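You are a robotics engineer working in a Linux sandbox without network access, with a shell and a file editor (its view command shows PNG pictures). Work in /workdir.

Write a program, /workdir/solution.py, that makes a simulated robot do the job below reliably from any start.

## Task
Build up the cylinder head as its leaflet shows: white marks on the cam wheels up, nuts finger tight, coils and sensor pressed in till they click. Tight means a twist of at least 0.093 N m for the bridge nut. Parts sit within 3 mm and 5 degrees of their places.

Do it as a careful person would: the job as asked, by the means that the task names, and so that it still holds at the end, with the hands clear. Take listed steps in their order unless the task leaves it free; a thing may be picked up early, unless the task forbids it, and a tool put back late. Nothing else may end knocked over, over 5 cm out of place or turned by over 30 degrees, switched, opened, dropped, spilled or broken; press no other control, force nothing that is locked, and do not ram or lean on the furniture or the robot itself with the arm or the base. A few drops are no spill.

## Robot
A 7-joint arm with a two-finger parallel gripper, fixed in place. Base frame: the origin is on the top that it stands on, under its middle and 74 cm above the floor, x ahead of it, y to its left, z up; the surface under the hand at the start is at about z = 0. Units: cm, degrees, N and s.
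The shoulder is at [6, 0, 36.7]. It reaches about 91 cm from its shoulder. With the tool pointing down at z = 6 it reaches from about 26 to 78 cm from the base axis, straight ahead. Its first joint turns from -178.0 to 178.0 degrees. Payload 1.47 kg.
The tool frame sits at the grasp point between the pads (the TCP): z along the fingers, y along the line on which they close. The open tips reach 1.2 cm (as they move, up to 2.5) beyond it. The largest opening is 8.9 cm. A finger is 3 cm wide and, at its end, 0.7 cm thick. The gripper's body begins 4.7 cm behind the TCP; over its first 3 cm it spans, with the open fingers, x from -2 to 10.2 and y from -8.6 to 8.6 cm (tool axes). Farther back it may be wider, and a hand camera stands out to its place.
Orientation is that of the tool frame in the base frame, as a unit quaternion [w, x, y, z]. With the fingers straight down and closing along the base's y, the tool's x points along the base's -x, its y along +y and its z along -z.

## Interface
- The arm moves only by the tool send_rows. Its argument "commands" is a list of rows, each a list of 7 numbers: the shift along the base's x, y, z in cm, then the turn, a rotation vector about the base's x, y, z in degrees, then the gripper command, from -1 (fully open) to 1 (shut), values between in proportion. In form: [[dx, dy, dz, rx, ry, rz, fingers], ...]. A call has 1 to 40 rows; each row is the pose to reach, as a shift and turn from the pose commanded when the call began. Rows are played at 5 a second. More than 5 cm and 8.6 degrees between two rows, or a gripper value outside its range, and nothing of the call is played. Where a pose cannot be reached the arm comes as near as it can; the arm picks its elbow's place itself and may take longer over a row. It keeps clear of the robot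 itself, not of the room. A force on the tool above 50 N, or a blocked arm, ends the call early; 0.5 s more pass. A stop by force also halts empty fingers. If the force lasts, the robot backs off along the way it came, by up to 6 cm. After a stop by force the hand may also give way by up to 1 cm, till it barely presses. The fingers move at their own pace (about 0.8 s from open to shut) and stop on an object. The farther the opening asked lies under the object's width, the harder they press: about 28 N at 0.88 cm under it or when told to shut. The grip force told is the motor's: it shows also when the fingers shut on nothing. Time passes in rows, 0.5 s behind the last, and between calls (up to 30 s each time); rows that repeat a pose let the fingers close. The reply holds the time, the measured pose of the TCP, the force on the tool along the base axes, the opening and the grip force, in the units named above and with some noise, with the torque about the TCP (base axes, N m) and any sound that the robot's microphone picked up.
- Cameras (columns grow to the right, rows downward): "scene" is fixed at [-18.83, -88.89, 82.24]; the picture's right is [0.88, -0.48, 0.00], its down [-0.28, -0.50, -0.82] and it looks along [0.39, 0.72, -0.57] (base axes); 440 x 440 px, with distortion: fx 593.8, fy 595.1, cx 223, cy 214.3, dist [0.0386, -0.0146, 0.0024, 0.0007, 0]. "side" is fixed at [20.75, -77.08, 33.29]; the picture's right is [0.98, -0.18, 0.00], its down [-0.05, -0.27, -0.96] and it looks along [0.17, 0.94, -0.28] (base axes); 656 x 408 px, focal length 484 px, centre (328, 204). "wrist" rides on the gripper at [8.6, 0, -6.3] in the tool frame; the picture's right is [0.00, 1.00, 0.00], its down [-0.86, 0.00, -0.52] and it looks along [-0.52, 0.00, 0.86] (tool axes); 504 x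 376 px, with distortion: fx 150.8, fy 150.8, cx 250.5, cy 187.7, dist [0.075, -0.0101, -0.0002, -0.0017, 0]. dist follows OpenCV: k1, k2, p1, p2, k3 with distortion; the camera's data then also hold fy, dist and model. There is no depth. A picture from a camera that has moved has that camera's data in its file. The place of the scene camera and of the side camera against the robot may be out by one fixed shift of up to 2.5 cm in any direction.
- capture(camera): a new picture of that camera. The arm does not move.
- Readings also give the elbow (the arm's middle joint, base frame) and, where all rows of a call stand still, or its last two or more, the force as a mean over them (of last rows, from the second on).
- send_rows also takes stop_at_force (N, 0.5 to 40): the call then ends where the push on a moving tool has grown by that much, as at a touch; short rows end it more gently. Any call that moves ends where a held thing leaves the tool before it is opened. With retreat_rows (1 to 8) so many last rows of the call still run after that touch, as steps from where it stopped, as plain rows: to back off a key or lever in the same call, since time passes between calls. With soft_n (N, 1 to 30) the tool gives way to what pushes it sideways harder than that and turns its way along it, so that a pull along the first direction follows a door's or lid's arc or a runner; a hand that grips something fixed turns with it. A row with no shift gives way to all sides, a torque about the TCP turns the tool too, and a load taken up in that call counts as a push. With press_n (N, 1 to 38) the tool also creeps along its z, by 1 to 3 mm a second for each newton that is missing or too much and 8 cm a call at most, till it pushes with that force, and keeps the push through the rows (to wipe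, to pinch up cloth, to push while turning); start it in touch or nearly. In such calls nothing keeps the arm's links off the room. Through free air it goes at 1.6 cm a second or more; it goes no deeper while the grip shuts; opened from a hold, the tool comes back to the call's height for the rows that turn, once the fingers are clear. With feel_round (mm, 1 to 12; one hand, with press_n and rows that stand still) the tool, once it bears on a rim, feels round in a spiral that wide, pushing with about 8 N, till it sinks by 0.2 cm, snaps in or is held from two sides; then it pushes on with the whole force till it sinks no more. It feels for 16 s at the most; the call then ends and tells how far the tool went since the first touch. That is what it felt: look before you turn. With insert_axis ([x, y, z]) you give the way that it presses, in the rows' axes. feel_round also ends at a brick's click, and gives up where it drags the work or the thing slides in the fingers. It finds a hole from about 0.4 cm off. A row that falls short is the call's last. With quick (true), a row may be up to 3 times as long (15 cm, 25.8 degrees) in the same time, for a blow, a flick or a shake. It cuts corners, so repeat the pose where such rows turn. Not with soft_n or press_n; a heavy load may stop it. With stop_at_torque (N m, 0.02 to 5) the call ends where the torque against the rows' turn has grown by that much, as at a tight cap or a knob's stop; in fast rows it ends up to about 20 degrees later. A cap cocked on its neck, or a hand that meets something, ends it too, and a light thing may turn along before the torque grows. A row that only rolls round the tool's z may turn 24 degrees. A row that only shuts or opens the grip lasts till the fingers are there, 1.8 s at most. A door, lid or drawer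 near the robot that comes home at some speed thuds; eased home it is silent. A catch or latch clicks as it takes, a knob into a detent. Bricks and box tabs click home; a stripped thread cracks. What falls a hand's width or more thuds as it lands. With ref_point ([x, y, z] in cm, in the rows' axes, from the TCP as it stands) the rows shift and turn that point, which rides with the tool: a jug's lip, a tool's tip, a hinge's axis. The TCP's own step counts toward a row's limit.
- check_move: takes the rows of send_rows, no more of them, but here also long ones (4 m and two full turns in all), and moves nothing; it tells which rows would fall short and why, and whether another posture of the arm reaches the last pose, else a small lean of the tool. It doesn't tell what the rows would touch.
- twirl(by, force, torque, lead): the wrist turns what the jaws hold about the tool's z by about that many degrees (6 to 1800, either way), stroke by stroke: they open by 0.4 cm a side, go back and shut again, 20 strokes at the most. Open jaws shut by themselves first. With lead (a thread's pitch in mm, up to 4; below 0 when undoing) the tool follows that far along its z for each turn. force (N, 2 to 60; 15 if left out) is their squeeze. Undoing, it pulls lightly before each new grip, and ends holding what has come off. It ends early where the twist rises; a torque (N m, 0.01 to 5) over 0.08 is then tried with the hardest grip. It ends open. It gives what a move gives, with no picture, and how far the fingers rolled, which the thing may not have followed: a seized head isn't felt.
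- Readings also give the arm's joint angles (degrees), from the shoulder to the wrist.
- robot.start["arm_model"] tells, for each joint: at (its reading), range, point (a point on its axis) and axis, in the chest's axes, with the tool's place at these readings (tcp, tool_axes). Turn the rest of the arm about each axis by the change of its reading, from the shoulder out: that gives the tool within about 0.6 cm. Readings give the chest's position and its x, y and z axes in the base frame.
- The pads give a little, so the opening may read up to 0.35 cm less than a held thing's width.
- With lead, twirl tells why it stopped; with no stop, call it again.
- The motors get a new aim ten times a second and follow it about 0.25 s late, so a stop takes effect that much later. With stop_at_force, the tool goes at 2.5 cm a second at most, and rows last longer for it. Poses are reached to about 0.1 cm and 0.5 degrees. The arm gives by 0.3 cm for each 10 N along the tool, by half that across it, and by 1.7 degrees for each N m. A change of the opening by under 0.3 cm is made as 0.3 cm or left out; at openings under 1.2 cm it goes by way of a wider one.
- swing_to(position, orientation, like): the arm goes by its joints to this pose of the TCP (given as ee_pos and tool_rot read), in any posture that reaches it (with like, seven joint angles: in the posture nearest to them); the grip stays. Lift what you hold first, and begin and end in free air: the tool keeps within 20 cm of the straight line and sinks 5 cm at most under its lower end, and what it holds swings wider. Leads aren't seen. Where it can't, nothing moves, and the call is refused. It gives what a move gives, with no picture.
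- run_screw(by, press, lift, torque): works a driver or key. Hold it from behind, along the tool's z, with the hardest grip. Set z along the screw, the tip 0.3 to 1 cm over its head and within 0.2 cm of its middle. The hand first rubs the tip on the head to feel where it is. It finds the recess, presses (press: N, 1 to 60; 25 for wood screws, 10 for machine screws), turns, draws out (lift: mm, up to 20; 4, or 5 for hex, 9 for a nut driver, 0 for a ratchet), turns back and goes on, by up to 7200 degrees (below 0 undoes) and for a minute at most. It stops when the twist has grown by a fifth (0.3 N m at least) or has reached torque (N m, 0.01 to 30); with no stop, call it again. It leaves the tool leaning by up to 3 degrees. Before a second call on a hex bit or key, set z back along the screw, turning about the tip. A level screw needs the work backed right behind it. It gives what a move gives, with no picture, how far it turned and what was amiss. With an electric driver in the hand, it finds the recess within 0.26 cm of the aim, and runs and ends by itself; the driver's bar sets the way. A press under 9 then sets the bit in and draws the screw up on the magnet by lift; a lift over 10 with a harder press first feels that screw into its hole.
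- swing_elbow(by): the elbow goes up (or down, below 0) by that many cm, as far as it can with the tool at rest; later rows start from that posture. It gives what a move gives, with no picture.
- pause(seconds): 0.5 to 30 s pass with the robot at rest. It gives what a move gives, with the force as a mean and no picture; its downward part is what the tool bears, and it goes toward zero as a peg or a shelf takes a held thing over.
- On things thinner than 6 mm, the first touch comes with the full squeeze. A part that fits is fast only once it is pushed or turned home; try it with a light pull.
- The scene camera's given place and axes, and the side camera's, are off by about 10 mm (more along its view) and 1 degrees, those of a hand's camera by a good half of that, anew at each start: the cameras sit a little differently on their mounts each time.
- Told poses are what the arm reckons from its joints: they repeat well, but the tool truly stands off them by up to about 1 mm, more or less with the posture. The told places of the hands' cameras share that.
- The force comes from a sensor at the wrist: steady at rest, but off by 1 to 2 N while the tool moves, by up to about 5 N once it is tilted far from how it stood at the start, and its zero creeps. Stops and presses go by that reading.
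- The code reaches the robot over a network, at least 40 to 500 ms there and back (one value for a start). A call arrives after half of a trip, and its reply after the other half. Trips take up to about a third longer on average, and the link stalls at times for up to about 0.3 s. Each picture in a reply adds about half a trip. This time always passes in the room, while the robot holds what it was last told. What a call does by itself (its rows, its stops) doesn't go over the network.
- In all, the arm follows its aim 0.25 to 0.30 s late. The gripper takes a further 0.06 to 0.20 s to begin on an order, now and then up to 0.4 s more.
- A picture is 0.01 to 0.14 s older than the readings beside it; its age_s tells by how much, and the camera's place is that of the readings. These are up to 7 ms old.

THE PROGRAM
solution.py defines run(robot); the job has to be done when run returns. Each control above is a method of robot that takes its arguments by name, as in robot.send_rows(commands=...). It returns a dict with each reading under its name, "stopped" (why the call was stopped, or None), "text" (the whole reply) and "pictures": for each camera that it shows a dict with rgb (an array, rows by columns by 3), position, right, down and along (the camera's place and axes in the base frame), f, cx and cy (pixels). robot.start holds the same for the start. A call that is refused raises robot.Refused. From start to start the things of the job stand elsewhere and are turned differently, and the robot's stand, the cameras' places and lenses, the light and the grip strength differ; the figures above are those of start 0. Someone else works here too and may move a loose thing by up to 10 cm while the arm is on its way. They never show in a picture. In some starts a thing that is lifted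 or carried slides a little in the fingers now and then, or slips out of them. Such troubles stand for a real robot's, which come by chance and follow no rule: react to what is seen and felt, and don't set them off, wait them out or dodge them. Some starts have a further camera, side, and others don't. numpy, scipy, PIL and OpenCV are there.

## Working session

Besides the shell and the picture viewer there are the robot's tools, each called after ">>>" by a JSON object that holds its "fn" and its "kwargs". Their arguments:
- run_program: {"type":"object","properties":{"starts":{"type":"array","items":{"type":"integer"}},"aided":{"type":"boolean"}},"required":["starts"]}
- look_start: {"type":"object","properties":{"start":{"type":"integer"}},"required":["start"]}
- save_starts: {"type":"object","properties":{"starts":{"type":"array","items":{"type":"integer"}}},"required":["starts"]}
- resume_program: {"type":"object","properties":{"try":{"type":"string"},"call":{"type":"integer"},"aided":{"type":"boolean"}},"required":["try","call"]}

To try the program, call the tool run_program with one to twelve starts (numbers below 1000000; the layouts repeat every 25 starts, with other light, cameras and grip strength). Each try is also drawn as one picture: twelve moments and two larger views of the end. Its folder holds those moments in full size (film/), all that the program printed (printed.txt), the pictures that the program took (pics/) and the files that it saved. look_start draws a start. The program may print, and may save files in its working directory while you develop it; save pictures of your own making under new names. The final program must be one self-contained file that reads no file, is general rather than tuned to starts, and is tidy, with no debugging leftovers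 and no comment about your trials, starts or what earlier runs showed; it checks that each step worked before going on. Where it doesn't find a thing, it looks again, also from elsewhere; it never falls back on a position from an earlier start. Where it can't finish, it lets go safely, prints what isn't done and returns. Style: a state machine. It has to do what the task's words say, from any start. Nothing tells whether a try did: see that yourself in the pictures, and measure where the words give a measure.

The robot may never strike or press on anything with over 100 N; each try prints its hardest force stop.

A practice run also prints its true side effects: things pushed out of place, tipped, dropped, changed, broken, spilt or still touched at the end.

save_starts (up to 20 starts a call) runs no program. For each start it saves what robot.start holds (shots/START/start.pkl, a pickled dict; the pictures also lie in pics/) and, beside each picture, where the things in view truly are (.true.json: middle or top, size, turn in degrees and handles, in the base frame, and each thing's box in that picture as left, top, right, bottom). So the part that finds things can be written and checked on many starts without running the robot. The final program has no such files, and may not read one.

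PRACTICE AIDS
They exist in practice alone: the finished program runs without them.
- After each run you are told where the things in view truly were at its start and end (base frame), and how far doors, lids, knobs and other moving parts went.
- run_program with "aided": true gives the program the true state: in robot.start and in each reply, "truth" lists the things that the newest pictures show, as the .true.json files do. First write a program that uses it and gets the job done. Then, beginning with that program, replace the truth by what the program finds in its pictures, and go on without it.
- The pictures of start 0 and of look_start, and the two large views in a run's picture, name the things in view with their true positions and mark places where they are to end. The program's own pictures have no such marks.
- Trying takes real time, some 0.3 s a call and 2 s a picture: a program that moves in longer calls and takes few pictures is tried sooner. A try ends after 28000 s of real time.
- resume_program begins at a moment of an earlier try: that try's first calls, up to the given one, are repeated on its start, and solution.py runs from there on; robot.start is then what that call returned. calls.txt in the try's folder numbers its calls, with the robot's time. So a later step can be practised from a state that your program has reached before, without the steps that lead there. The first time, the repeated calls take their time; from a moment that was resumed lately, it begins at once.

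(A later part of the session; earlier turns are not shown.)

>>> {"fn": "run_program", "kwargs": {"starts": [60,61,62,63,64,65,66,67], "aided": true}}

```text
start 60: the program ran to its end; ended at 1880 s after 1148 calls; force stops 0; side effects: none; picture: runs/032_start60/film.png
truly, at the start (base frame, cm): cylinder head middle [46.9, 14.3, 6.3], turned -135.0 degrees; bucket tappet middle [32.1, 24.9, 1.3], turned -76.0 degrees; bucket tappet middle [34.1, -5.5, 1.3], turned 42.0 degrees; bucket tappet middle [42.7, -4.6, 1.3], turned 69.0 degrees; bucket tappet middle [17.0, -21.6, 1.3], turned 123.0 degrees; bucket tappet middle [27.6, -13.8, 1.3], turned -78.0 degrees; bucket tappet middle [10.3, -20.3, 1.3], turned 44.0 degrees; bucket tappet middle [31.5, -10.1, 1.3], turned -160.0 degrees; bucket tappet middle [30.2, 18.5, 1.3], turned 121.0 degrees; inlet camshaft middle [70.1, 41.1, 2.3], turned 45.0 degrees; exhaust camshaft middle [81.9, 28.4, 4.0], turned -135.0 degrees; bearing bridge middle [54.0, 55.1, 1.1], turned -32.0 degrees; bearing bridge middle [33.0, 39.0, 1.1], turned 123.0 degrees; bridge nut middle [35.1, -28.2, 0.7], turned 20.0 degrees; bridge nut middle [38.4, -23.9, 0.7], turned 4.0 degrees; bridge nut middle [37.3, -3.0, 0.7], turned 128.0 degrees
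truly, at the end (base frame, cm): cylinder head middle [46.9, 14.3, 6.3], turned -135.0 degrees; bucket tappet middle [55.4, 16.9, 6.7], turned -109.0 degrees; bucket tappet middle [40.8, 14.2, 6.7], turned -122.0 degrees; bucket tappet middle [49.4, 10.9, 6.7], turned -8.0 degrees; bucket tappet middle [46.7, 8.3, 6.7], turned 146.0 degrees; bucket tappet middle [43.5, 16.9, 6.7], turned 69.0 degrees; bucket tappet middle [46.8, 20.1, 6.7], turned 77.0 degrees; inlet camshaft middle [46.6, 20.0, 9.6], turned -135.0 degrees; exhaust camshaft middle [52.5, 14.0, 9.6], turned -135.0 degrees; bearing bridge middle [54.0, 55.1, 1.1], turned -32.0 degrees; bearing bridge middle [33.0, 39.0, 1.1], turned 123.0 degrees; bridge nut middle [35.1, -28.2, 0.7], turned 20.0 degrees; bridge nut middle [38.4, -23.9, 0.7], turned 4.0 degrees; bridge nut middle [37.3, -3.0, 0.7], turned 128.0 degrees; bridge nut middle [49.3, -22.4, 0.7], turned 105.0 degrees; ignition coil middle [55.9, 1.3, 1.3], turned -108.0 degrees
pick: the tappet was not gripped as planned
insert: the exhaust camshaft did not go in
Not done: not fitted: exhaust camshaft, bridge, bridge, nut, nut, nut, nut, coil, coil, sensor

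start 61: the program ran to its end; ended at 4038 s after 2414 calls; force stops 0; side effects: none; picture: runs/032_start61/film.png
truly, at the start (base frame, cm): cylinder head middle [24.6, 6.0, 6.3], turned -88.0 degrees; bucket tappet middle [31.6, -40.7, 1.3], turned 94.0 degrees; bucket tappet middle [13.0, -25.9, 1.3], turned -132.0 degrees; bucket tappet middle [32.7, -11.0, 1.3], turned 97.0 degrees; bucket tappet middle [57.9, -26.9, 1.3], turned 175.0 degrees; bucket tappet middle [32.1, -19.2, 1.3], turned -133.0 degrees; bucket tappet middle [11.6, -31.3, 1.3], turned -45.0 degrees; bucket tappet middle [43.0, -40.1, 1.3], turned -109.0 degrees; bucket tappet middle [50.1, -14.6, 1.3], turned -26.0 degrees; inlet camshaft middle [29.2, 44.3, 4.0], turned -104.0 degrees; exhaust camshaft middle [38.2, 42.1, 4.0], turned -104.0 degrees; bearing bridge middle [25.1, 24.3, 1.1], turned -90.0 degrees; bearing bridge middle [9.4, 36.8, 1.1], turned -30.0 degrees; bridge nut middle [58.7, -31.9, 0.7], turned 72.0 degrees; bridge nut middle [44.3, -3.9, 0.7], turned -174.0 degrees; bridge nut middle [49.5, -28.1, 0.7], turned 140.0 degrees
truly, at the end (base frame, cm): cylinder head middle [24.6, 6.0, 6.3], turned -88.0 degrees; bucket tappet middle [28.6, 13.9, 6.7], turned 33.0 degrees; bucket tappet middle [20.5, 1.5, 6.7], turned -109.0 degrees; bucket tappet middle [28.8, 5.5, 6.7], turned 84.0 degrees; bucket tappet middle [28.9, 1.7, 6.7], turned -56.0 degrees; bucket tappet middle [20.3, 9.9, 6.7], turned 138.0 degrees; bucket tappet middle [28.7, 10.1, 6.7], turned 46.0 degrees; bucket tappet middle [20.4, 5.2, 6.7], turned 0.0 degrees; bucket tappet middle [20.2, 13.6, 6.7], turned 173.0 degrees; inlet camshaft middle [20.3, 9.5, 9.6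], turned -88.0 degrees; exhaust camshaft middle [28.7, 9.7, 9.6], turned -88.0 degrees; bearing bridge middle [24.8, -1.8, 10.7], turned -88.0 degrees; bearing bridge middle [24.3, 17.2, 10.7], turned -88.0 degrees; bridge nut middle [18.2, -2.0, 12.4], turned 148.0 degrees; bridge nut middle [31.4, -1.6, 12.4], turned -97.0 degrees; bridge nut middle [30.9, 17.4, 12.4], turned 40.0 degrees
pick: the arm was stopped: stopped in row 5: the held thing left the tool; the commanded pose is now the measured one
pick: the arm was stopped: stopped in row 1: the held thing left the tool; the commanded pose is now the measured one
insert: the coil did not go in
The cylinder head is built up.

start 62: the program ran to its end; ended at 4110 s after 2509 calls; force stops 1, the hardest at 95 N; side effects: none; picture: runs/032_start62/film.png
truly, at the start (base frame, cm): cylinder head middle [28.0, 28.3, 6.3], turned -90.0 degrees; bucket tappet middle [14.7, -5.5, 1.3], turned 37.0 degrees; bucket tappet middle [21.5, 0.0, 2.3], turned 90.0 degrees; bucket tappet middle [28.2, 12.1, 1.3], turned -151.0 degrees; bucket tappet middle [43.2, -19.7, 1.3], turned 139.0 degrees; bucket tappet middle [34.6, -2.1, 1.3], turned 99.0 degrees; bucket tappet middle [37.9, 11.9, 1.3], turned -16.0 degrees; bucket tappet middle [33.1, -11.8, 1.3], turned -88.0 degrees; bucket tappet middle [32.2, -19.9, 1.3], turned 17.0 degrees; inlet camshaft middle [34.5, 69.1, 4.0], turned -106.0 degrees; exhaust camshaft middle [43.3, 66.5, 4.0], turned -106.0 degrees; bearing bridge middle [24.2, 74.5, 1.1], turned -175.0 degrees; bearing bridge middle [12.3, 52.1, 1.1], turned -18.0 degrees; bridge nut middle [56.5, 0.9, 0.7], turned -111.0 degrees; bridge nut middle [52.3, -5.7, 0.7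], turned -59.0 degrees; bridge nut middle [48.3, -19.8, 0.7], turned -152.0 degrees
truly, at the end (base frame, cm): cylinder head middle [28.0, 28.4, 6.3], turned -90.0 degrees; bucket tappet middle [32.2, 24.0, 6.7], turned 120.0 degrees; bucket tappet middle [23.8, 24.0, 6.7], turned 176.0 degrees; bucket tappet middle [32.2, 27.8, 6.7], turned -76.0 degrees; bucket tappet middle [23.8, 36.1, 6.7], turned -96.0 degrees; bucket tappet middle [23.8, 27.8, 6.7], turned -60.0 degrees; bucket tappet middle [32.2, 36.2, 6.7], turned -166.0 degrees; bucket tappet middle [32.2, 32.4, 6.7], turned 7.0 degrees; bucket tappet middle [23.8, 32.4, 6.7], turned 121.0 degrees; inlet camshaft middle [23.8, 32.0, 9.6], turned -90.0 degrees; exhaust camshaft middle [32.2, 32.0, 9.6], turned -90.0 degrees; bearing bridge middle [28.0, 20.5, 10.7], turned 90.0 degrees; bearing bridge middle [28.1, 39.6, 10.7], turned -90.0 degrees; bridge nut middle [34.6, 39.6, 12.4], turned -98.0 degrees; bridge nut middle [21.4, 39.6, 12.4], turned -166.0 degrees; bridge nut middle [34.6, 20.6, 12.4], turned -59.0 degrees
insert: the tappet did not go in
insert: the arm was stopped: stopped in row 3: the force on the tool passed its limit at 95 N (the readings are from after the stop); the commanded pose is now the measured one
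pick: the coil is not where it was
The cylinder head is built up.

start 63: the program ran to its end; ended at 4131 s after 2677 calls; force stops 1, the hardest at 50 N; side effects: none; picture: runs/032_start63/film.png
truly, at the start (base frame, cm): cylinder head middle [28.0, -11.7, 6.3], turned -90.0 degrees; bucket tappet middle [35.1, -28.7, 1.3], turned -100.0 degrees; bucket tappet middle [34.8, -49.1, 1.3], turned -33.0 degrees; bucket tappet middle [35.5, -41.4, 1.3], turned -26.0 degrees; bucket tappet middle [50.4, -59.9, 1.3], turned -15.0 degrees; bucket tappet middle [8.8, -57.5, 1.3], turned -8.0 degrees; bucket tappet middle [50.2, -47.3, 1.3], turned -140.0 degrees; bucket tappet middle [29.3, -65.1, 1.3], turned 130.0 degrees; bucket tappet middle [27.6, -57.4, 1.3], turned -5.0 degrees; inlet camshaft middle [33.6, 23.0, 4.0], turned -90.0 degrees; exhaust camshaft middle [42.8, 23.0, 4.0], turned -90.0 degrees; bearing bridge middle [16.2, 12.1, 1.1], turned -154.0 degrees; bearing bridge middle [14.9, 33.4, 1.1], turned -153.0 degrees; bridge nut middle [21.9, -58.8, 0.7], turned 93.0 degrees; bridge nut middle [40.0, -29.5, 0.7], turned -34.0 degrees; bridge nut middle [44.1, -59.1, 0.7], turned -159.0 degrees
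truly, at the end (base frame, cm): cylinder head middle [28.0, -11.7, 6.3], turned -90.0 degrees; bucket tappet middle [23.8, -3.9, 6.7], turned -15.0 degrees; bucket tappet middle [23.8, -7.7, 6.7], turned 20.0 degrees; bucket tappet middle [32.2, -3.9, 6.7], turned 79.0 degrees; bucket tappet middle [32.2, -16.1, 6.7], turned 112.0 degrees; bucket tappet middle [32.2, -7.7, 6.7], turned 41.0 degrees; bucket tappet middle [32.2, -12.3, 6.7], turned -179.0 degrees; bucket tappet middle [23.8, -16.1, 6.7], turned 30.0 degrees; bucket tappet middle [23.8, -12.3, 6.7], turned 52.0 degrees; inlet camshaft middle [23.8, -8.0, 9.6], turned -90.0 degrees; exhaust camshaft middle [32.2, -8.0, 9.6], turned -90.0 degrees; bearing bridge middle [28.0, -19.4, 10.7], turned -90.0 degrees; bearing bridge middle [28.0, -0.5, 10.7], turned 90.0 degrees; bridge nut middle [34.6, -0.5, 12.4], turned -175.0 degrees; bridge nut middle [21.4, -0.5, 12.4], turned -133.0 degrees; bridge nut middle [21.4, -19.5, 12.4], turned -10.0 degrees
survey: the head could not be measured
pick: the tappet is not where it was
drag: the bridge was drawn out, to be gripped
drag: the bridge was drawn out, to be gripped
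start_nut: the nut's thread did not take
The cylinder head is built up.

start 64: the program ran to its end; ended at 3304 s after 2123 calls; force stops 0; side effects: none; picture: runs/032_start64/film.png
truly, at the start (base frame, cm): cylinder head middle [27.6, 28.9, 6.3], turned -89.0 degrees; bucket tappet middle [11.0, 23.6, 1.3], turned -177.0 degrees; bucket tappet middle [57.4, 1.5, 1.3], turned -59.0 degrees; bucket tappet middle [21.5, -6.0, 2.3], turned 90.0 degrees; bucket tappet middle [34.0, 4.9, 1.3], turned -18.0 degrees; bucket tappet middle [34.2, -8.5, 1.3], turned -50.0 degrees; bucket tappet middle [36.6, 12.5, 1.3], turned -138.0 degrees; bucket tappet middle [30.0, -19.8, 1.3], turned -27.0 degrees; bucket tappet middle [14.0, -22.3, 1.3], turned -160.0 degrees; inlet camshaft middle [32.1, 62.9, 4.0], turned -91.0 degrees; exhaust camshaft middle [41.3, 62.8, 4.0], turned -91.0 degrees; bearing bridge middle [5.9, 52.0, 1.1], turned -77.0 degrees; bearing bridge middle [17.5, 65.3, 1.1], turned -14.0 degrees; bridge nut middle [49.6, -5.7, 0.7], turned 100.0 degrees; bridge nut middle [51.0, -14.5, 0.7], turned -7.0 degrees; bridge nut middle [35.8, -13.3, 0.7], turned -41.0 degrees
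truly, at the end (base frame, cm): cylinder head middle [27.6, 28.9, 6.3], turned -89.0 degrees; bucket tappet middle [31.9, 28.4, 6.7], turned 145.0 degrees; bucket tappet middle [31.7, 36.8, 6.7], turned 160.0 degrees; bucket tappet middle [31.9, 24.6, 6.7], turned -176.0 degrees; bucket tappet middle [23.4, 28.2, 6.7], turned 74.0 degrees; bucket tappet middle [31.8, 33.0, 6.7], turned -136.0 degrees; bucket tappet middle [23.3, 36.7, 6.7], turned 43.0 degrees; bucket tappet middle [23.4, 32.9, 6.7], turned 30.0 degrees; bucket tappet middle [23.5, 24.5, 6.7], turned 8.0 degrees; inlet camshaft middle [23.4, 32.6, 9.6], turned -89.0 degrees; exhaust camshaft middle [31.8, 32.7, 9.6], turned -89.0 degrees; bearing bridge middle [27.5, 40.2, 10.7], turned -89.0 degrees; bearing bridge middle [27.8, 21.1, 10.7], turned -89.0 degrees; bridge nut middle [20.9, 40.0, 12.4], turned -82.0 degrees; bridge nut middle [34.1, 40.2, 12.4], turned -176.0 degrees; bridge nut middle [21.1, 21.0, 12.4], turned 100.0 degrees
The cylinder head is built up.

start 65: the program ran to its end; ended at 4342 s after 2252 calls; force stops 0; side effects: none; picture: runs/032_start65/film.png
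truly, at the start (base frame, cm): cylinder head middle [26.2, 11.9, 6.3], turned -81.0 degrees; bucket tappet middle [33.9, -17.4, 1.3], turned 20.0 degrees; bucket tappet middle [29.9, -40.1, 1.3], turned 161.0 degrees; bucket tappet middle [11.8, -27.6, 1.3], turned 46.0 degrees; bucket tappet middle [33.7, -29.4, 1.3], turned 117.0 degrees; bucket tappet middle [33.2, -23.9, 1.3], turned -53.0 degrees; bucket tappet middle [42.0, -1.2, 1.3], turned -46.0 degrees; bucket tappet middle [35.9, -44.9, 1.3], turned 120.0 degrees; bucket tappet middle [26.3, -32.5, 2.3], turned 89.0 degrees; inlet camshaft middle [36.4, 46.5, 4.0], turned -94.0 degrees; exhaust camshaft middle [45.5, 45.9, 4.0], turned -94.0 degrees; bearing bridge middle [11.7, 38.8, 1.1], turned -169.0 degrees; bearing bridge middle [26.8, 40.1, 1.1], turned 2.0 degrees; bridge nut middle [41.3, 16.6, 0.7], turned 38.0 degrees; bridge nut middle [50.9, -37.9, 0.7], turned 104.0 degrees; bridge nut middle [50.9, -17.0, 0.7], turned -139.0 degrees
truly, at the end (base frame, cm): cylinder head middle [26.2, 11.8, 6.3], turned -81.0 degrees; bucket tappet middle [30.4, 11.9, 6.7], turned 140.0 degrees; bucket tappet middle [21.4, 15.1, 6.7], turned -80.0 degrees; bucket tappet middle [31.0, 8.2, 6.7], turned -107.0 degrees; bucket tappet middle [20.8, 18.9, 6.7], turned -1.0 degrees; bucket tappet middle [29.7, 16.5, 6.7], turned 22.0 degrees; bucket tappet middle [22.1, 10.6, 6.7], turned -60.0 degrees; bucket tappet middle [22.7, 6.8, 6.7], turned -6.0 degrees; bucket tappet middle [29.0, 20.2, 6.7], turned -46.0 degrees; inlet camshaft middle [21.4, 14.7, 9.6], turned -81.0 degrees; exhaust camshaft middle [29.7, 16.1, 9.6], turned -81.0 degrees; bearing bridge middle [24.3, 22.9, 10.7], turned 99.0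 degrees; bearing bridge middle [27.5, 4.1, 10.7], turned -81.0 degrees; bridge nut middle [17.9, 21.8, 12.4], turned 58.0 degrees; bridge nut middle [20.9, 3.1, 12.4], turned 91.0 degrees; bridge nut middle [33.9, 5.2, 12.4], turned -133.0 degrees
pick: the arm was stopped: stopped in row 4: the held thing left the tool; the commanded pose is now the measured one
The cylinder head is built up.

start 66: the program ran to its end; ended at 4019 s after 2203 calls; force stops 0; side effects: none; picture: runs/032_start66/film.png
truly, at the start (base frame, cm): cylinder head middle [29.2, 17.5, 6.3], turned 176.0 degrees; bucket tappet middle [32.8, -30.1, 1.3], turned -157.0 degrees; bucket tappet middle [40.7, 3.6, 1.3], turned -51.0 degrees; bucket tappet middle [7.2, -24.1, 1.3], turned -31.0 degrees; bucket tappet middle [15.5, -30.9, 2.3], turned 95.0 degrees; bucket tappet middle [31.5, -23.6, 1.3], turned 57.0 degrees; bucket tappet middle [26.2, 0.7, 1.3], turned -150.0 degrees; bucket tappet middle [33.7, 0.2, 1.3], turned -58.0 degrees; bucket tappet middle [37.3, -43.9, 1.3], turned 113.0 degrees; inlet camshaft middle [31.1, 51.9, 2.2], turned -85.0 degrees; exhaust camshaft middle [47.0, 42.5, 2.4], turned 2.0 degrees; bearing bridge middle [21.9, 40.0, 1.1], turned 8.0 degrees; bearing bridge middle [2.7, 32.0, 1.1], turned -137.0 degrees; bridge nut middle [24.8, -39.5, 0.7], turned 151.0 degrees; bridge nut middle [30.6, -13.5, 0.7], turned -67.0 degrees; bridge nut middle [26.0, -4.5, 0.7], turned -156.0 degrees
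truly, at the end (base frame, cm): cylinder head middle [29.2, 17.5, 6.3], turned 176.0 degrees; bucket tappet middle [37.2, 21.2, 6.7], turned 168.0 degrees; bucket tappet middle [36.7, 12.8, 6.7], turned -176.0 degrees; bucket tappet middle [25.1, 22.0, 6.7], turned 62.0 degrees; bucket tappet middle [32.9, 13.0, 6.7], turned -175.0 degrees; bucket tappet middle [33.5, 21.5, 6.7], turned 14.0 degrees; bucket tappet middle [24.5, 13.6, 6.7], turned -158.0 degrees; bucket tappet middle [28.3, 13.4, 6.7], turned -18.0 degrees; bucket tappet middle [28.9, 21.8, 6.7], turned -52.0 degrees; inlet camshaft middle [33.2, 21.5, 9.6], turned 176.0 degrees; exhaust camshaft middle [32.6, 13.1, 9.6], turned 176.0 degrees; bearing bridge middle [40.4, 16.9, 10.7], turned -4.0 degrees; bearing bridge middle [21.4, 18.0, 10.7], turned 177.0 degrees; bridge nut middle [40.8, 23.4, 12.4], turned -141.0 degrees; bridge nut middle [21.0, 11.4, 12.4], turned -117.0 degrees; bridge nut middle [21.8, 24.6, 12.4], turned 34.0 degrees
drag: the inlet camshaft was drawn out, to be gripped
pick: the sensor is not where it was
The cylinder head is built up.

start 67: the program ran to its end; ended at 3545 s after 2379 calls; force stops 1, the hardest at 91 N; side effects: none; picture: runs/032_start67/film.png
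truly, at the start (base frame, cm): cylinder head middle [28.0, 8.3, 6.3], turned -90.0 degrees; bucket tappet middle [42.3, -0.5, 1.3], turned 143.0 degrees; bucket tappet middle [34.5, -32.0, 1.3], turned 1.0 degrees; bucket tappet middle [36.9, -37.9, 1.3], turned 23.0 degrees; bucket tappet middle [46.8, -40.6, 1.3], turned 110.0 degrees; bucket tappet middle [43.9, -8.5, 1.3], turned -166.0 degrees; bucket tappet middle [34.6, -15.1, 1.3], turned -129.0 degrees; bucket tappet middle [34.6, -23.9, 1.3], turned 158.0 degrees; bucket tappet middle [20.5, -42.5, 1.3], turned 1.0 degrees; inlet camshaft middle [32.3, 47.1, 4.0], turned -85.0 degrees; exhaust camshaft middle [41.5, 47.9, 4.0], turned -85.0 degrees; bearing bridge middle [8.9, 38.9, 1.1], turned -93.0 degrees; bearing bridge middle [15.7, 25.2, 1.1], turned -94.0 degrees; bridge nut middle [40.2, 13.1, 0.7], turned 8.0 degrees; bridge nut middle [43.6, 18.7, 0.7], turned -86.0 degrees; bridge nut middle [52.4, -30.0, 0.7], turned 9.0 degrees
truly, at the end (base frame, cm): cylinder head middle [28.0, 8.3, 6.3], turned -90.0 degrees; bucket tappet middle [23.8, 7.7, 6.7], turned -124.0 degrees; bucket tappet middle [23.8, 16.1, 6.7], turned 46.0 degrees; bucket tappet middle [32.2, 7.8, 6.7], turned 18.0 degrees; bucket tappet middle [32.2, 3.9, 6.7], turned 48.0 degrees; bucket tappet middle [23.8, 12.3, 6.7], turned -57.0 degrees; bucket tappet middle [23.8, 3.9, 6.7], turned 122.0 degrees; bucket tappet middle [32.2, 12.4, 6.7], turned 21.0 degrees; bucket tappet middle [32.2, 16.1, 6.7], turned 152.0 degrees; inlet camshaft middle [23.8, 12.0, 9.6], turned -90.0 degrees; exhaust camshaft middle [32.2, 12.0, 9.6], turned -90.0 degrees; bearing bridge middle [28.0, 19.5, 10.7], turned -90.0 degrees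; bearing bridge middle [28.0, 0.5, 10.7], turned -90.0 degrees; bridge nut middle [34.6, 19.5, 12.4], turned -177.0 degrees; bridge nut middle [21.4, 19.5, 12.4], turned -7.0 degrees; bridge nut middle [21.4, 0.5, 12.4], turned 66.0 degrees
drag: the bridge was drawn out, to be gripped
insert: the nut did not go in
insert: the nut did not go in
insert: the nut did not go in
insert: the nut did not go in
pick: the coil has something in the fingers' way
The cylinder head is built up.
```

```bash
cd /workdir/runs; echo == 60; awk '/plan 9 /{f=1} f' 032_start60/log.txt | cut -c1-200 | head -60; for s in 62 63 67; do echo == $s; grep -B9 -A12 'passed its limit' 032_start$s/log.txt | cut -c1-230 | head -48; done
```

```text
== 60
  plan 9 exhaust camshaft [81.7 28.3 4.01]  3.22 w 3.70 lean 34 33
PICK #781 t1303 cpu57 m231
  confirm 0.70 0.85 [81.6 28.3 3.92] [-0.15 -0.03 -0.09] T[0.31 0.11 0.08]t1
  confirm 0.65 0.88 [81.6 28.2 3.99] [0.02 -0.05 0.07] T[0.29 0.16 0.01]t1
  shut 3.73 3.70 [0.04 0.04 0.10] [1.20 1.90 1.70]
  hand ref 800 0.55 0.57 [0.03 0.01 -0.07] -0.29 3.73 T[0.33 0.20 0.02]t1
CARRY #803 t1341 cpu57 m231
  hand now 805 0.24 0.48 [-0.24 0.25 0.32] -0.61 3.12 T[0.57 -0.13 -0.32]t15
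INSERT #808 t1348 cpu57 m231
  hand now 810 0.24 0.39 [-0.28 0.18 0.37] -3.45 3.08 T[0.49 -0.09 -0.30]t19
  hand now 814 0.25 0.36 [-0.29 0.03 0.39] -3.15 3.08 T[0.51 -0.12 -0.36]t19
  head 0.52 [-0.11 -0.08 -0.10] T[0.04 -0.12 0.05]t0
  lowered True 1.23 [-2.00 4.10 -3.80] 2.73
! insert: the exhaust camshaft did not go in
RECOVER #821 t1367 cpu57 m231
CHOOSE #827 t1376 cpu57 m231
SEARCH #827 t1376 cpu57 m231
  scene 5 tap:0.85 coi:0.81 cam:0.72 inl:1.00 exh:1.00(-1) sen:0.76 coi:0.63 bri:0.79 tap:1.00 nut:0.76
CHOOSE #845 t1407 cpu58 m231
SEARCH #845 t1407 cpu58 m231
  scene 13 tap:0.85 coi:0.81 cam:0.72 inl:1.00 exh:1.00(-1) sen:0.76 coi:0.63 bri:0.79 tap:1.00 nut:0.76
CHOOSE #872 t1450 cpu59 m231
SEARCH #872 t1450 cpu59 m231
  scene 27 tap:0.85 coi:0.81 cam:0.72 inl:1.00 exh:1.00(-1) sen:0.76 coi:0.63 bri:0.79 tap:1.00 nut:0.76
CHOOSE #918 t1515 cpu62 m231
SEARCH #918 t1515 cpu62 m231
  scene 41 tap:0.85 coi:0.81 cam:0.72 inl:1.00 exh:1.00(-1) sen:0.76 coi:0.63 bri:0.79 tap:1.00 nut:0.76
CHOOSE #965 t1589 cpu65 m231
SEARCH #965 t1589 cpu65 m231
  scene 55 tap:0.85 coi:0.81 cam:0.72 inl:1.00 exh:1.00(-1) sen:0.76 coi:0.63 bri:0.79 tap:1.00 nut:0.76
CHOOSE #1010 t1655 cpu69 m267
SEARCH #1010 t1655 cpu69 m267
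  scene 69 tap:0.85 coi:0.81 cam:0.72 inl:1.00 exh:1.00(-1) sen:0.76 coi:0.63 bri:0.79 tap:1.00 nut:0.76
CHOOSE #1055 t1724 cpu74 m306
SEARCH #1055 t1724 cpu74 m306
  scene 83 tap:0.85 coi:0.81 cam:0.72 inl:1.00 exh:1.00(-1) sen:0.76 coi:0.63 bri:0.79 tap:1.00 nut:0.76
CHOOSE #1099 t1795 cpu81 m347
SEARCH #1099 t1795 cpu81 m347
  scene 97 tap:0.85 coi:0.81 cam:0.72 inl:1.00 exh:1.00(-1) sen:0.76 coi:0.63 bri:0.79 tap:1.00 nut:0.76
FINISH #1145 t1871 cpu87 m389
! Not done: not fitted: exhaust camshaft, bridge, bridge, nut, nut, nut, nut, coil, coil, sensor
== 62
  confirm 0.77 0.72 [14.72 -5.50 1.30] [-0.06 0.00 0.00] T[-0.02 -0.00 0.00]t0
  shut 2.81 2.80 [-0.04 -0.05 0.01] [0.70 -0.10 1.30]
  hand ref 591 0.41 0.44 [-0.08 -0.04 0.30] 10.59 2.81 T[-0.13 -0.07 -0.12]t0
CARRY #594 t915 cpu50 m211
  hand now 596 0.45 0.51 [0.06 0.03 -0.16] 15.74 2.81 T[-0.07 -0.06 -0.07]t0
INSERT #599 t921 cpu50 m211
  hand now 601 0.58 0.92 [-0.28 0.07 0.13] 21.13 2.81 T[0.08 -0.12 -0.09]t0
  hand now 605 0.50 0.64 [-0.01 0.01 0.42] -7.83 2.81 T[-0.07 -0.39 -0.13]t0
  head 0.57 [-0.02 0.04 0.04] T[0.01 -0.02 0.05]t0
    stopped send_rows 606 stopped in row 3: the force on the tool passed its limit at 95 N (the readings are from after the stop); the commanded pose is now the measured one [32.5 25.4 11.54] 2.81
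! insert: the arm was stopped: stopped in row 3: the force on the tool passed its limit at 95 N (the readings are from after the stop); the commanded pose is now the measured one
RECOVER #606 t930 cpu50 m211
CARRY #609 t937 cpu50 m211
  hand now 611 0.56 0.49 [-0.32 0.03 0.59] -11.85 2.81 T[-0.07 -0.29 -0.18]t0
SET_DOWN #614 t943 cpu50 m211
  hand now 618 0.29 0.45 [-0.23 -0.02 0.67] -8.25 2.81 T[-0.00 -0.01 -0.40]t69
  down [-0.01 0.04 0.19] stopped in row 11: the force on the tool changed by as much as was asked; the commanded pose now lies on the row's line, as far along as the tool got
CHOOSE #628 t964 cpu50 m211
SEARCH #628 t964 cpu50 m211
  scene 5 tap:0.82 coi:0.77 cam:0.61 inl:0.64 exh:0.65 sen:0.69 coi:0.75 bri:0.73 tap:0.61 nut:0.81
CHOOSE #645 t988 cpu51 m211
EXAMINE #645 t988 cpu51 m211
  ends 0.06 0.06
== 63
  shut 2.75 2.80 [0.01 -0.03 -0.04] [-0.90 -0.10 0.60]
  hand ref 546 0.88 0.88 [0.01 0.00 0.00] 1.09 2.75 T[0.25 0.05 0.02]t0
CARRY #549 t767 cpu59 m208
  hand now 551 0.87 0.88 [-0.00 -0.00 0.00] 1.45 2.75 T[0.17 0.00 0.05]t0
INSERT #555 t774 cpu59 m208
  hand now 557 0.78 0.78 [-0.22 -0.01 0.23] -2.93 2.75 T[0.02 -0.24 0.01]t0
  hand now 561 0.74 0.76 [-0.12 -0.00 0.14] -2.52 2.75 T[0.00 -0.22 -0.00]t0
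  head 0.49 [0.00 0.10 0.07] T[-0.01 -0.01 0.05]t0
  lowered True 0.69 [-0.70 0.70 -0.10] 2.75
    stopped send_rows 569 stopped in row 6: the force on the tool passed its limit at 50 N (the readings are from after the stop); the commanded pose is now the measured one [23.8 -16.58 9.54] 2.75
  pressed {} -0.20 [0.02 0.02] [-1.10 -0.10 0.10] stopped in row 6: the force on the tool passed its limit at 50 N (the readings are from after the stop); the commanded pose is now the measured one
CHECK #572 t795 cpu59 m208
  head 0.52 [0.06 0.05 -0.03] T[-0.01 -0.01 0.05]t0
  check 1 0.69 [0.01 -0.01 -0.01] 0.00 T[-0.00 -0.01 0.00]t0
  head 0.37 [-0.02 -0.03 0.04] T[-0.01 -0.01 0.05]t0
  check 2 0.82 [-0.01 -0.00 0.01] 0.00 T[-0.00 -0.01 0.00]t0
READ_MARKS #591 t819 cpu59 m208
CHOOSE #591 t819 cpu59 m208
  plan 7 tappet [50.4 -60.0 1.30]  2.40 w 2.80 lean 15 15
PICK #591 t819 cpu61 m208
  confirm 0.44 0.98 [50.5 -60.0 1.30] [0.10 -0.02 0.00] T[-0.08 0.12 0.00]t0
! pick: the tappet is not where it was
RECOVER #597 t827 cpu61 m208
== 67
  shut 2.77 2.80 [-0.02 -0.02 0.07] [0.10 0.20 -0.20]
  hand ref 565 0.84 0.82 [-0.02 -0.00 0.01] -0.38 2.77 T[-0.06 0.07 -0.15]t0
CARRY #568 t776 cpu54 m207
  hand now 570 0.84 0.82 [-0.02 -0.00 0.01] -0.46 2.77 T[-0.02 0.02 -0.18]t0
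INSERT #573 t781 cpu54 m207
  hand now 575 0.80 0.81 [0.02 -0.00 -0.03] -0.35 2.77 T[-0.06 -0.05 -0.22]t0
  hand now 579 0.77 0.75 [-0.05 -0.00 0.04] -0.89 2.77 T[0.02 0.03 -0.21]t0
  head 0.63 [-0.00 0.08 0.04] T[-0.03 -0.05 0.05]t0
  lowered True 0.89 [0.10 -0.40 -1.00] 2.77
    stopped send_rows 587 stopped in row 6: the force on the tool passed its limit at 91 N (the readings are from after the stop); the commanded pose is now the measured one [32.3 4.39 9.58] 2.77
  pressed {} -0.08 [-0.01 -0.02] [0.80 -0.20 0.40] stopped in row 6: the force on the tool passed its limit at 91 N (the readings are from after the stop); the commanded pose is now the measured one
CHECK #590 t801 cpu55 m207
  head 0.73 [-0.00 0.08 -0.02] T[-0.03 -0.05 0.05]t0
  check 1 0.91 [0.09 0.02 0.05] 0.00 T[-0.03 -0.04 0.00]t0
  head 0.51 [0.01 0.00 0.11] T[-0.03 -0.05 0.05]t0
  check 2 0.71 [0.08 0.04 0.01] 0.00 T[-0.03 -0.04 0.00]t0
READ_MARKS #609 t833 cpu55 m207
CHOOSE #609 t833 cpu55 m207
  plan 8 inlet camshaft [32.4 46.9 4.07]  1.32 w 3.70 lean 13 15
PICK #609 t833 cpu55 m207
  confirm 0.67 0.89 [32.3 46.9 4.07] [-0.08 -0.06 -0.01] T[-0.03 0.21 -0.07]t1
  confirm 0.63 0.91 [32.4 46.9 4.14] [0.06 0.01 0.08] T[-0.09 0.21 -0.14]t1
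  shut 3.76 3.70 [-0.06 -0.02 -0.07] [0.60 1.00 -0.40]
```

```bash
cd /workdir; ls; ls src dev; wc -l src/*; cat build.sh
```

```text
__pycache__
build.sh
core.py
dev
pics
runs
shots
solution.py
src
start0
v
dev:
ba.py
c1.py
c2.py
c3.py
c4.py
c5.py
corr0.npy
corr0b.npy
d1.py
d2.py
d2all.sh
d3.py
d4.py
d5.py
e1.py
e2.py
e3.py
e4.py
e5.py
e6.py
ed.py
f1.py
f2.py
f3.py
f4.py
f5.py
f6.py
geo.py
h1.py
h2.py
h3.py
h4.py
h5.py
head0.npy
inv0.pkl
inv1.pkl
inv10.pkl
inv11.pkl
inv12.pkl
inv13.pkl
inv14.pkl
inv15.pkl
inv16.pkl
inv17.pkl
inv18.pkl
inv19.pkl
inv2.pkl
inv20.pkl
inv21.pkl
inv22.pkl
inv23.pkl
inv24.pkl
inv26.pkl
inv27.pkl
inv3.pkl
inv32.pkl
inv37.pkl
inv4.pkl
inv5.pkl
inv6.pkl
inv7.pkl
inv8.pkl
inv9.pkl
log.py
m1.py
m2.py
m3.py
m4.py
mode.txt
mos.py
p1.py
p2.py
p3.py
p4.py
p5.py
p6.py
p7.py
s1.py
t1.py
t2.py
t3.py
vis.py
w1.py
w2.py
w3.py
x0.npy
x_cam.py
x_drop.py
x_nut.py
x_press.py
x_swing.py
xlib.py
ylib.py

src:
00_head.py
10_geometry.py
20_robot.py
30_things.py
40_view.py
50_fit.py
55_search.py
57_examine.py
60_paths.py
62_grips.py
63_scene.py
64_plans.py
65_viewpoints.py
70_arm.py
75_nut.py
80_job.py
    20 src/00_head.py
   221 src/10_geometry.py
   136 src/20_robot.py
   255 src/30_things.py
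   125 src/40_view.py
   117 src/50_fit.py
   190 src/55_search.py
    81 src/57_examine.py
   160 src/60_paths.py
   265 src/62_grips.py
    65 src/63_scene.py
   208 src/64_plans.py
    58 src/65_viewpoints.py
   147 src/70_arm.py
    69 src/75_nut.py
   552 src/80_job.py
  2669 total
#!/bin/bash
# build.sh [extra dev file]  -> solution.py
cd /workdir; cat src/*.py > core.py; cat core.py $@ > solution.py; python3 -m py_compile solution.py && wc -l solution.py
```

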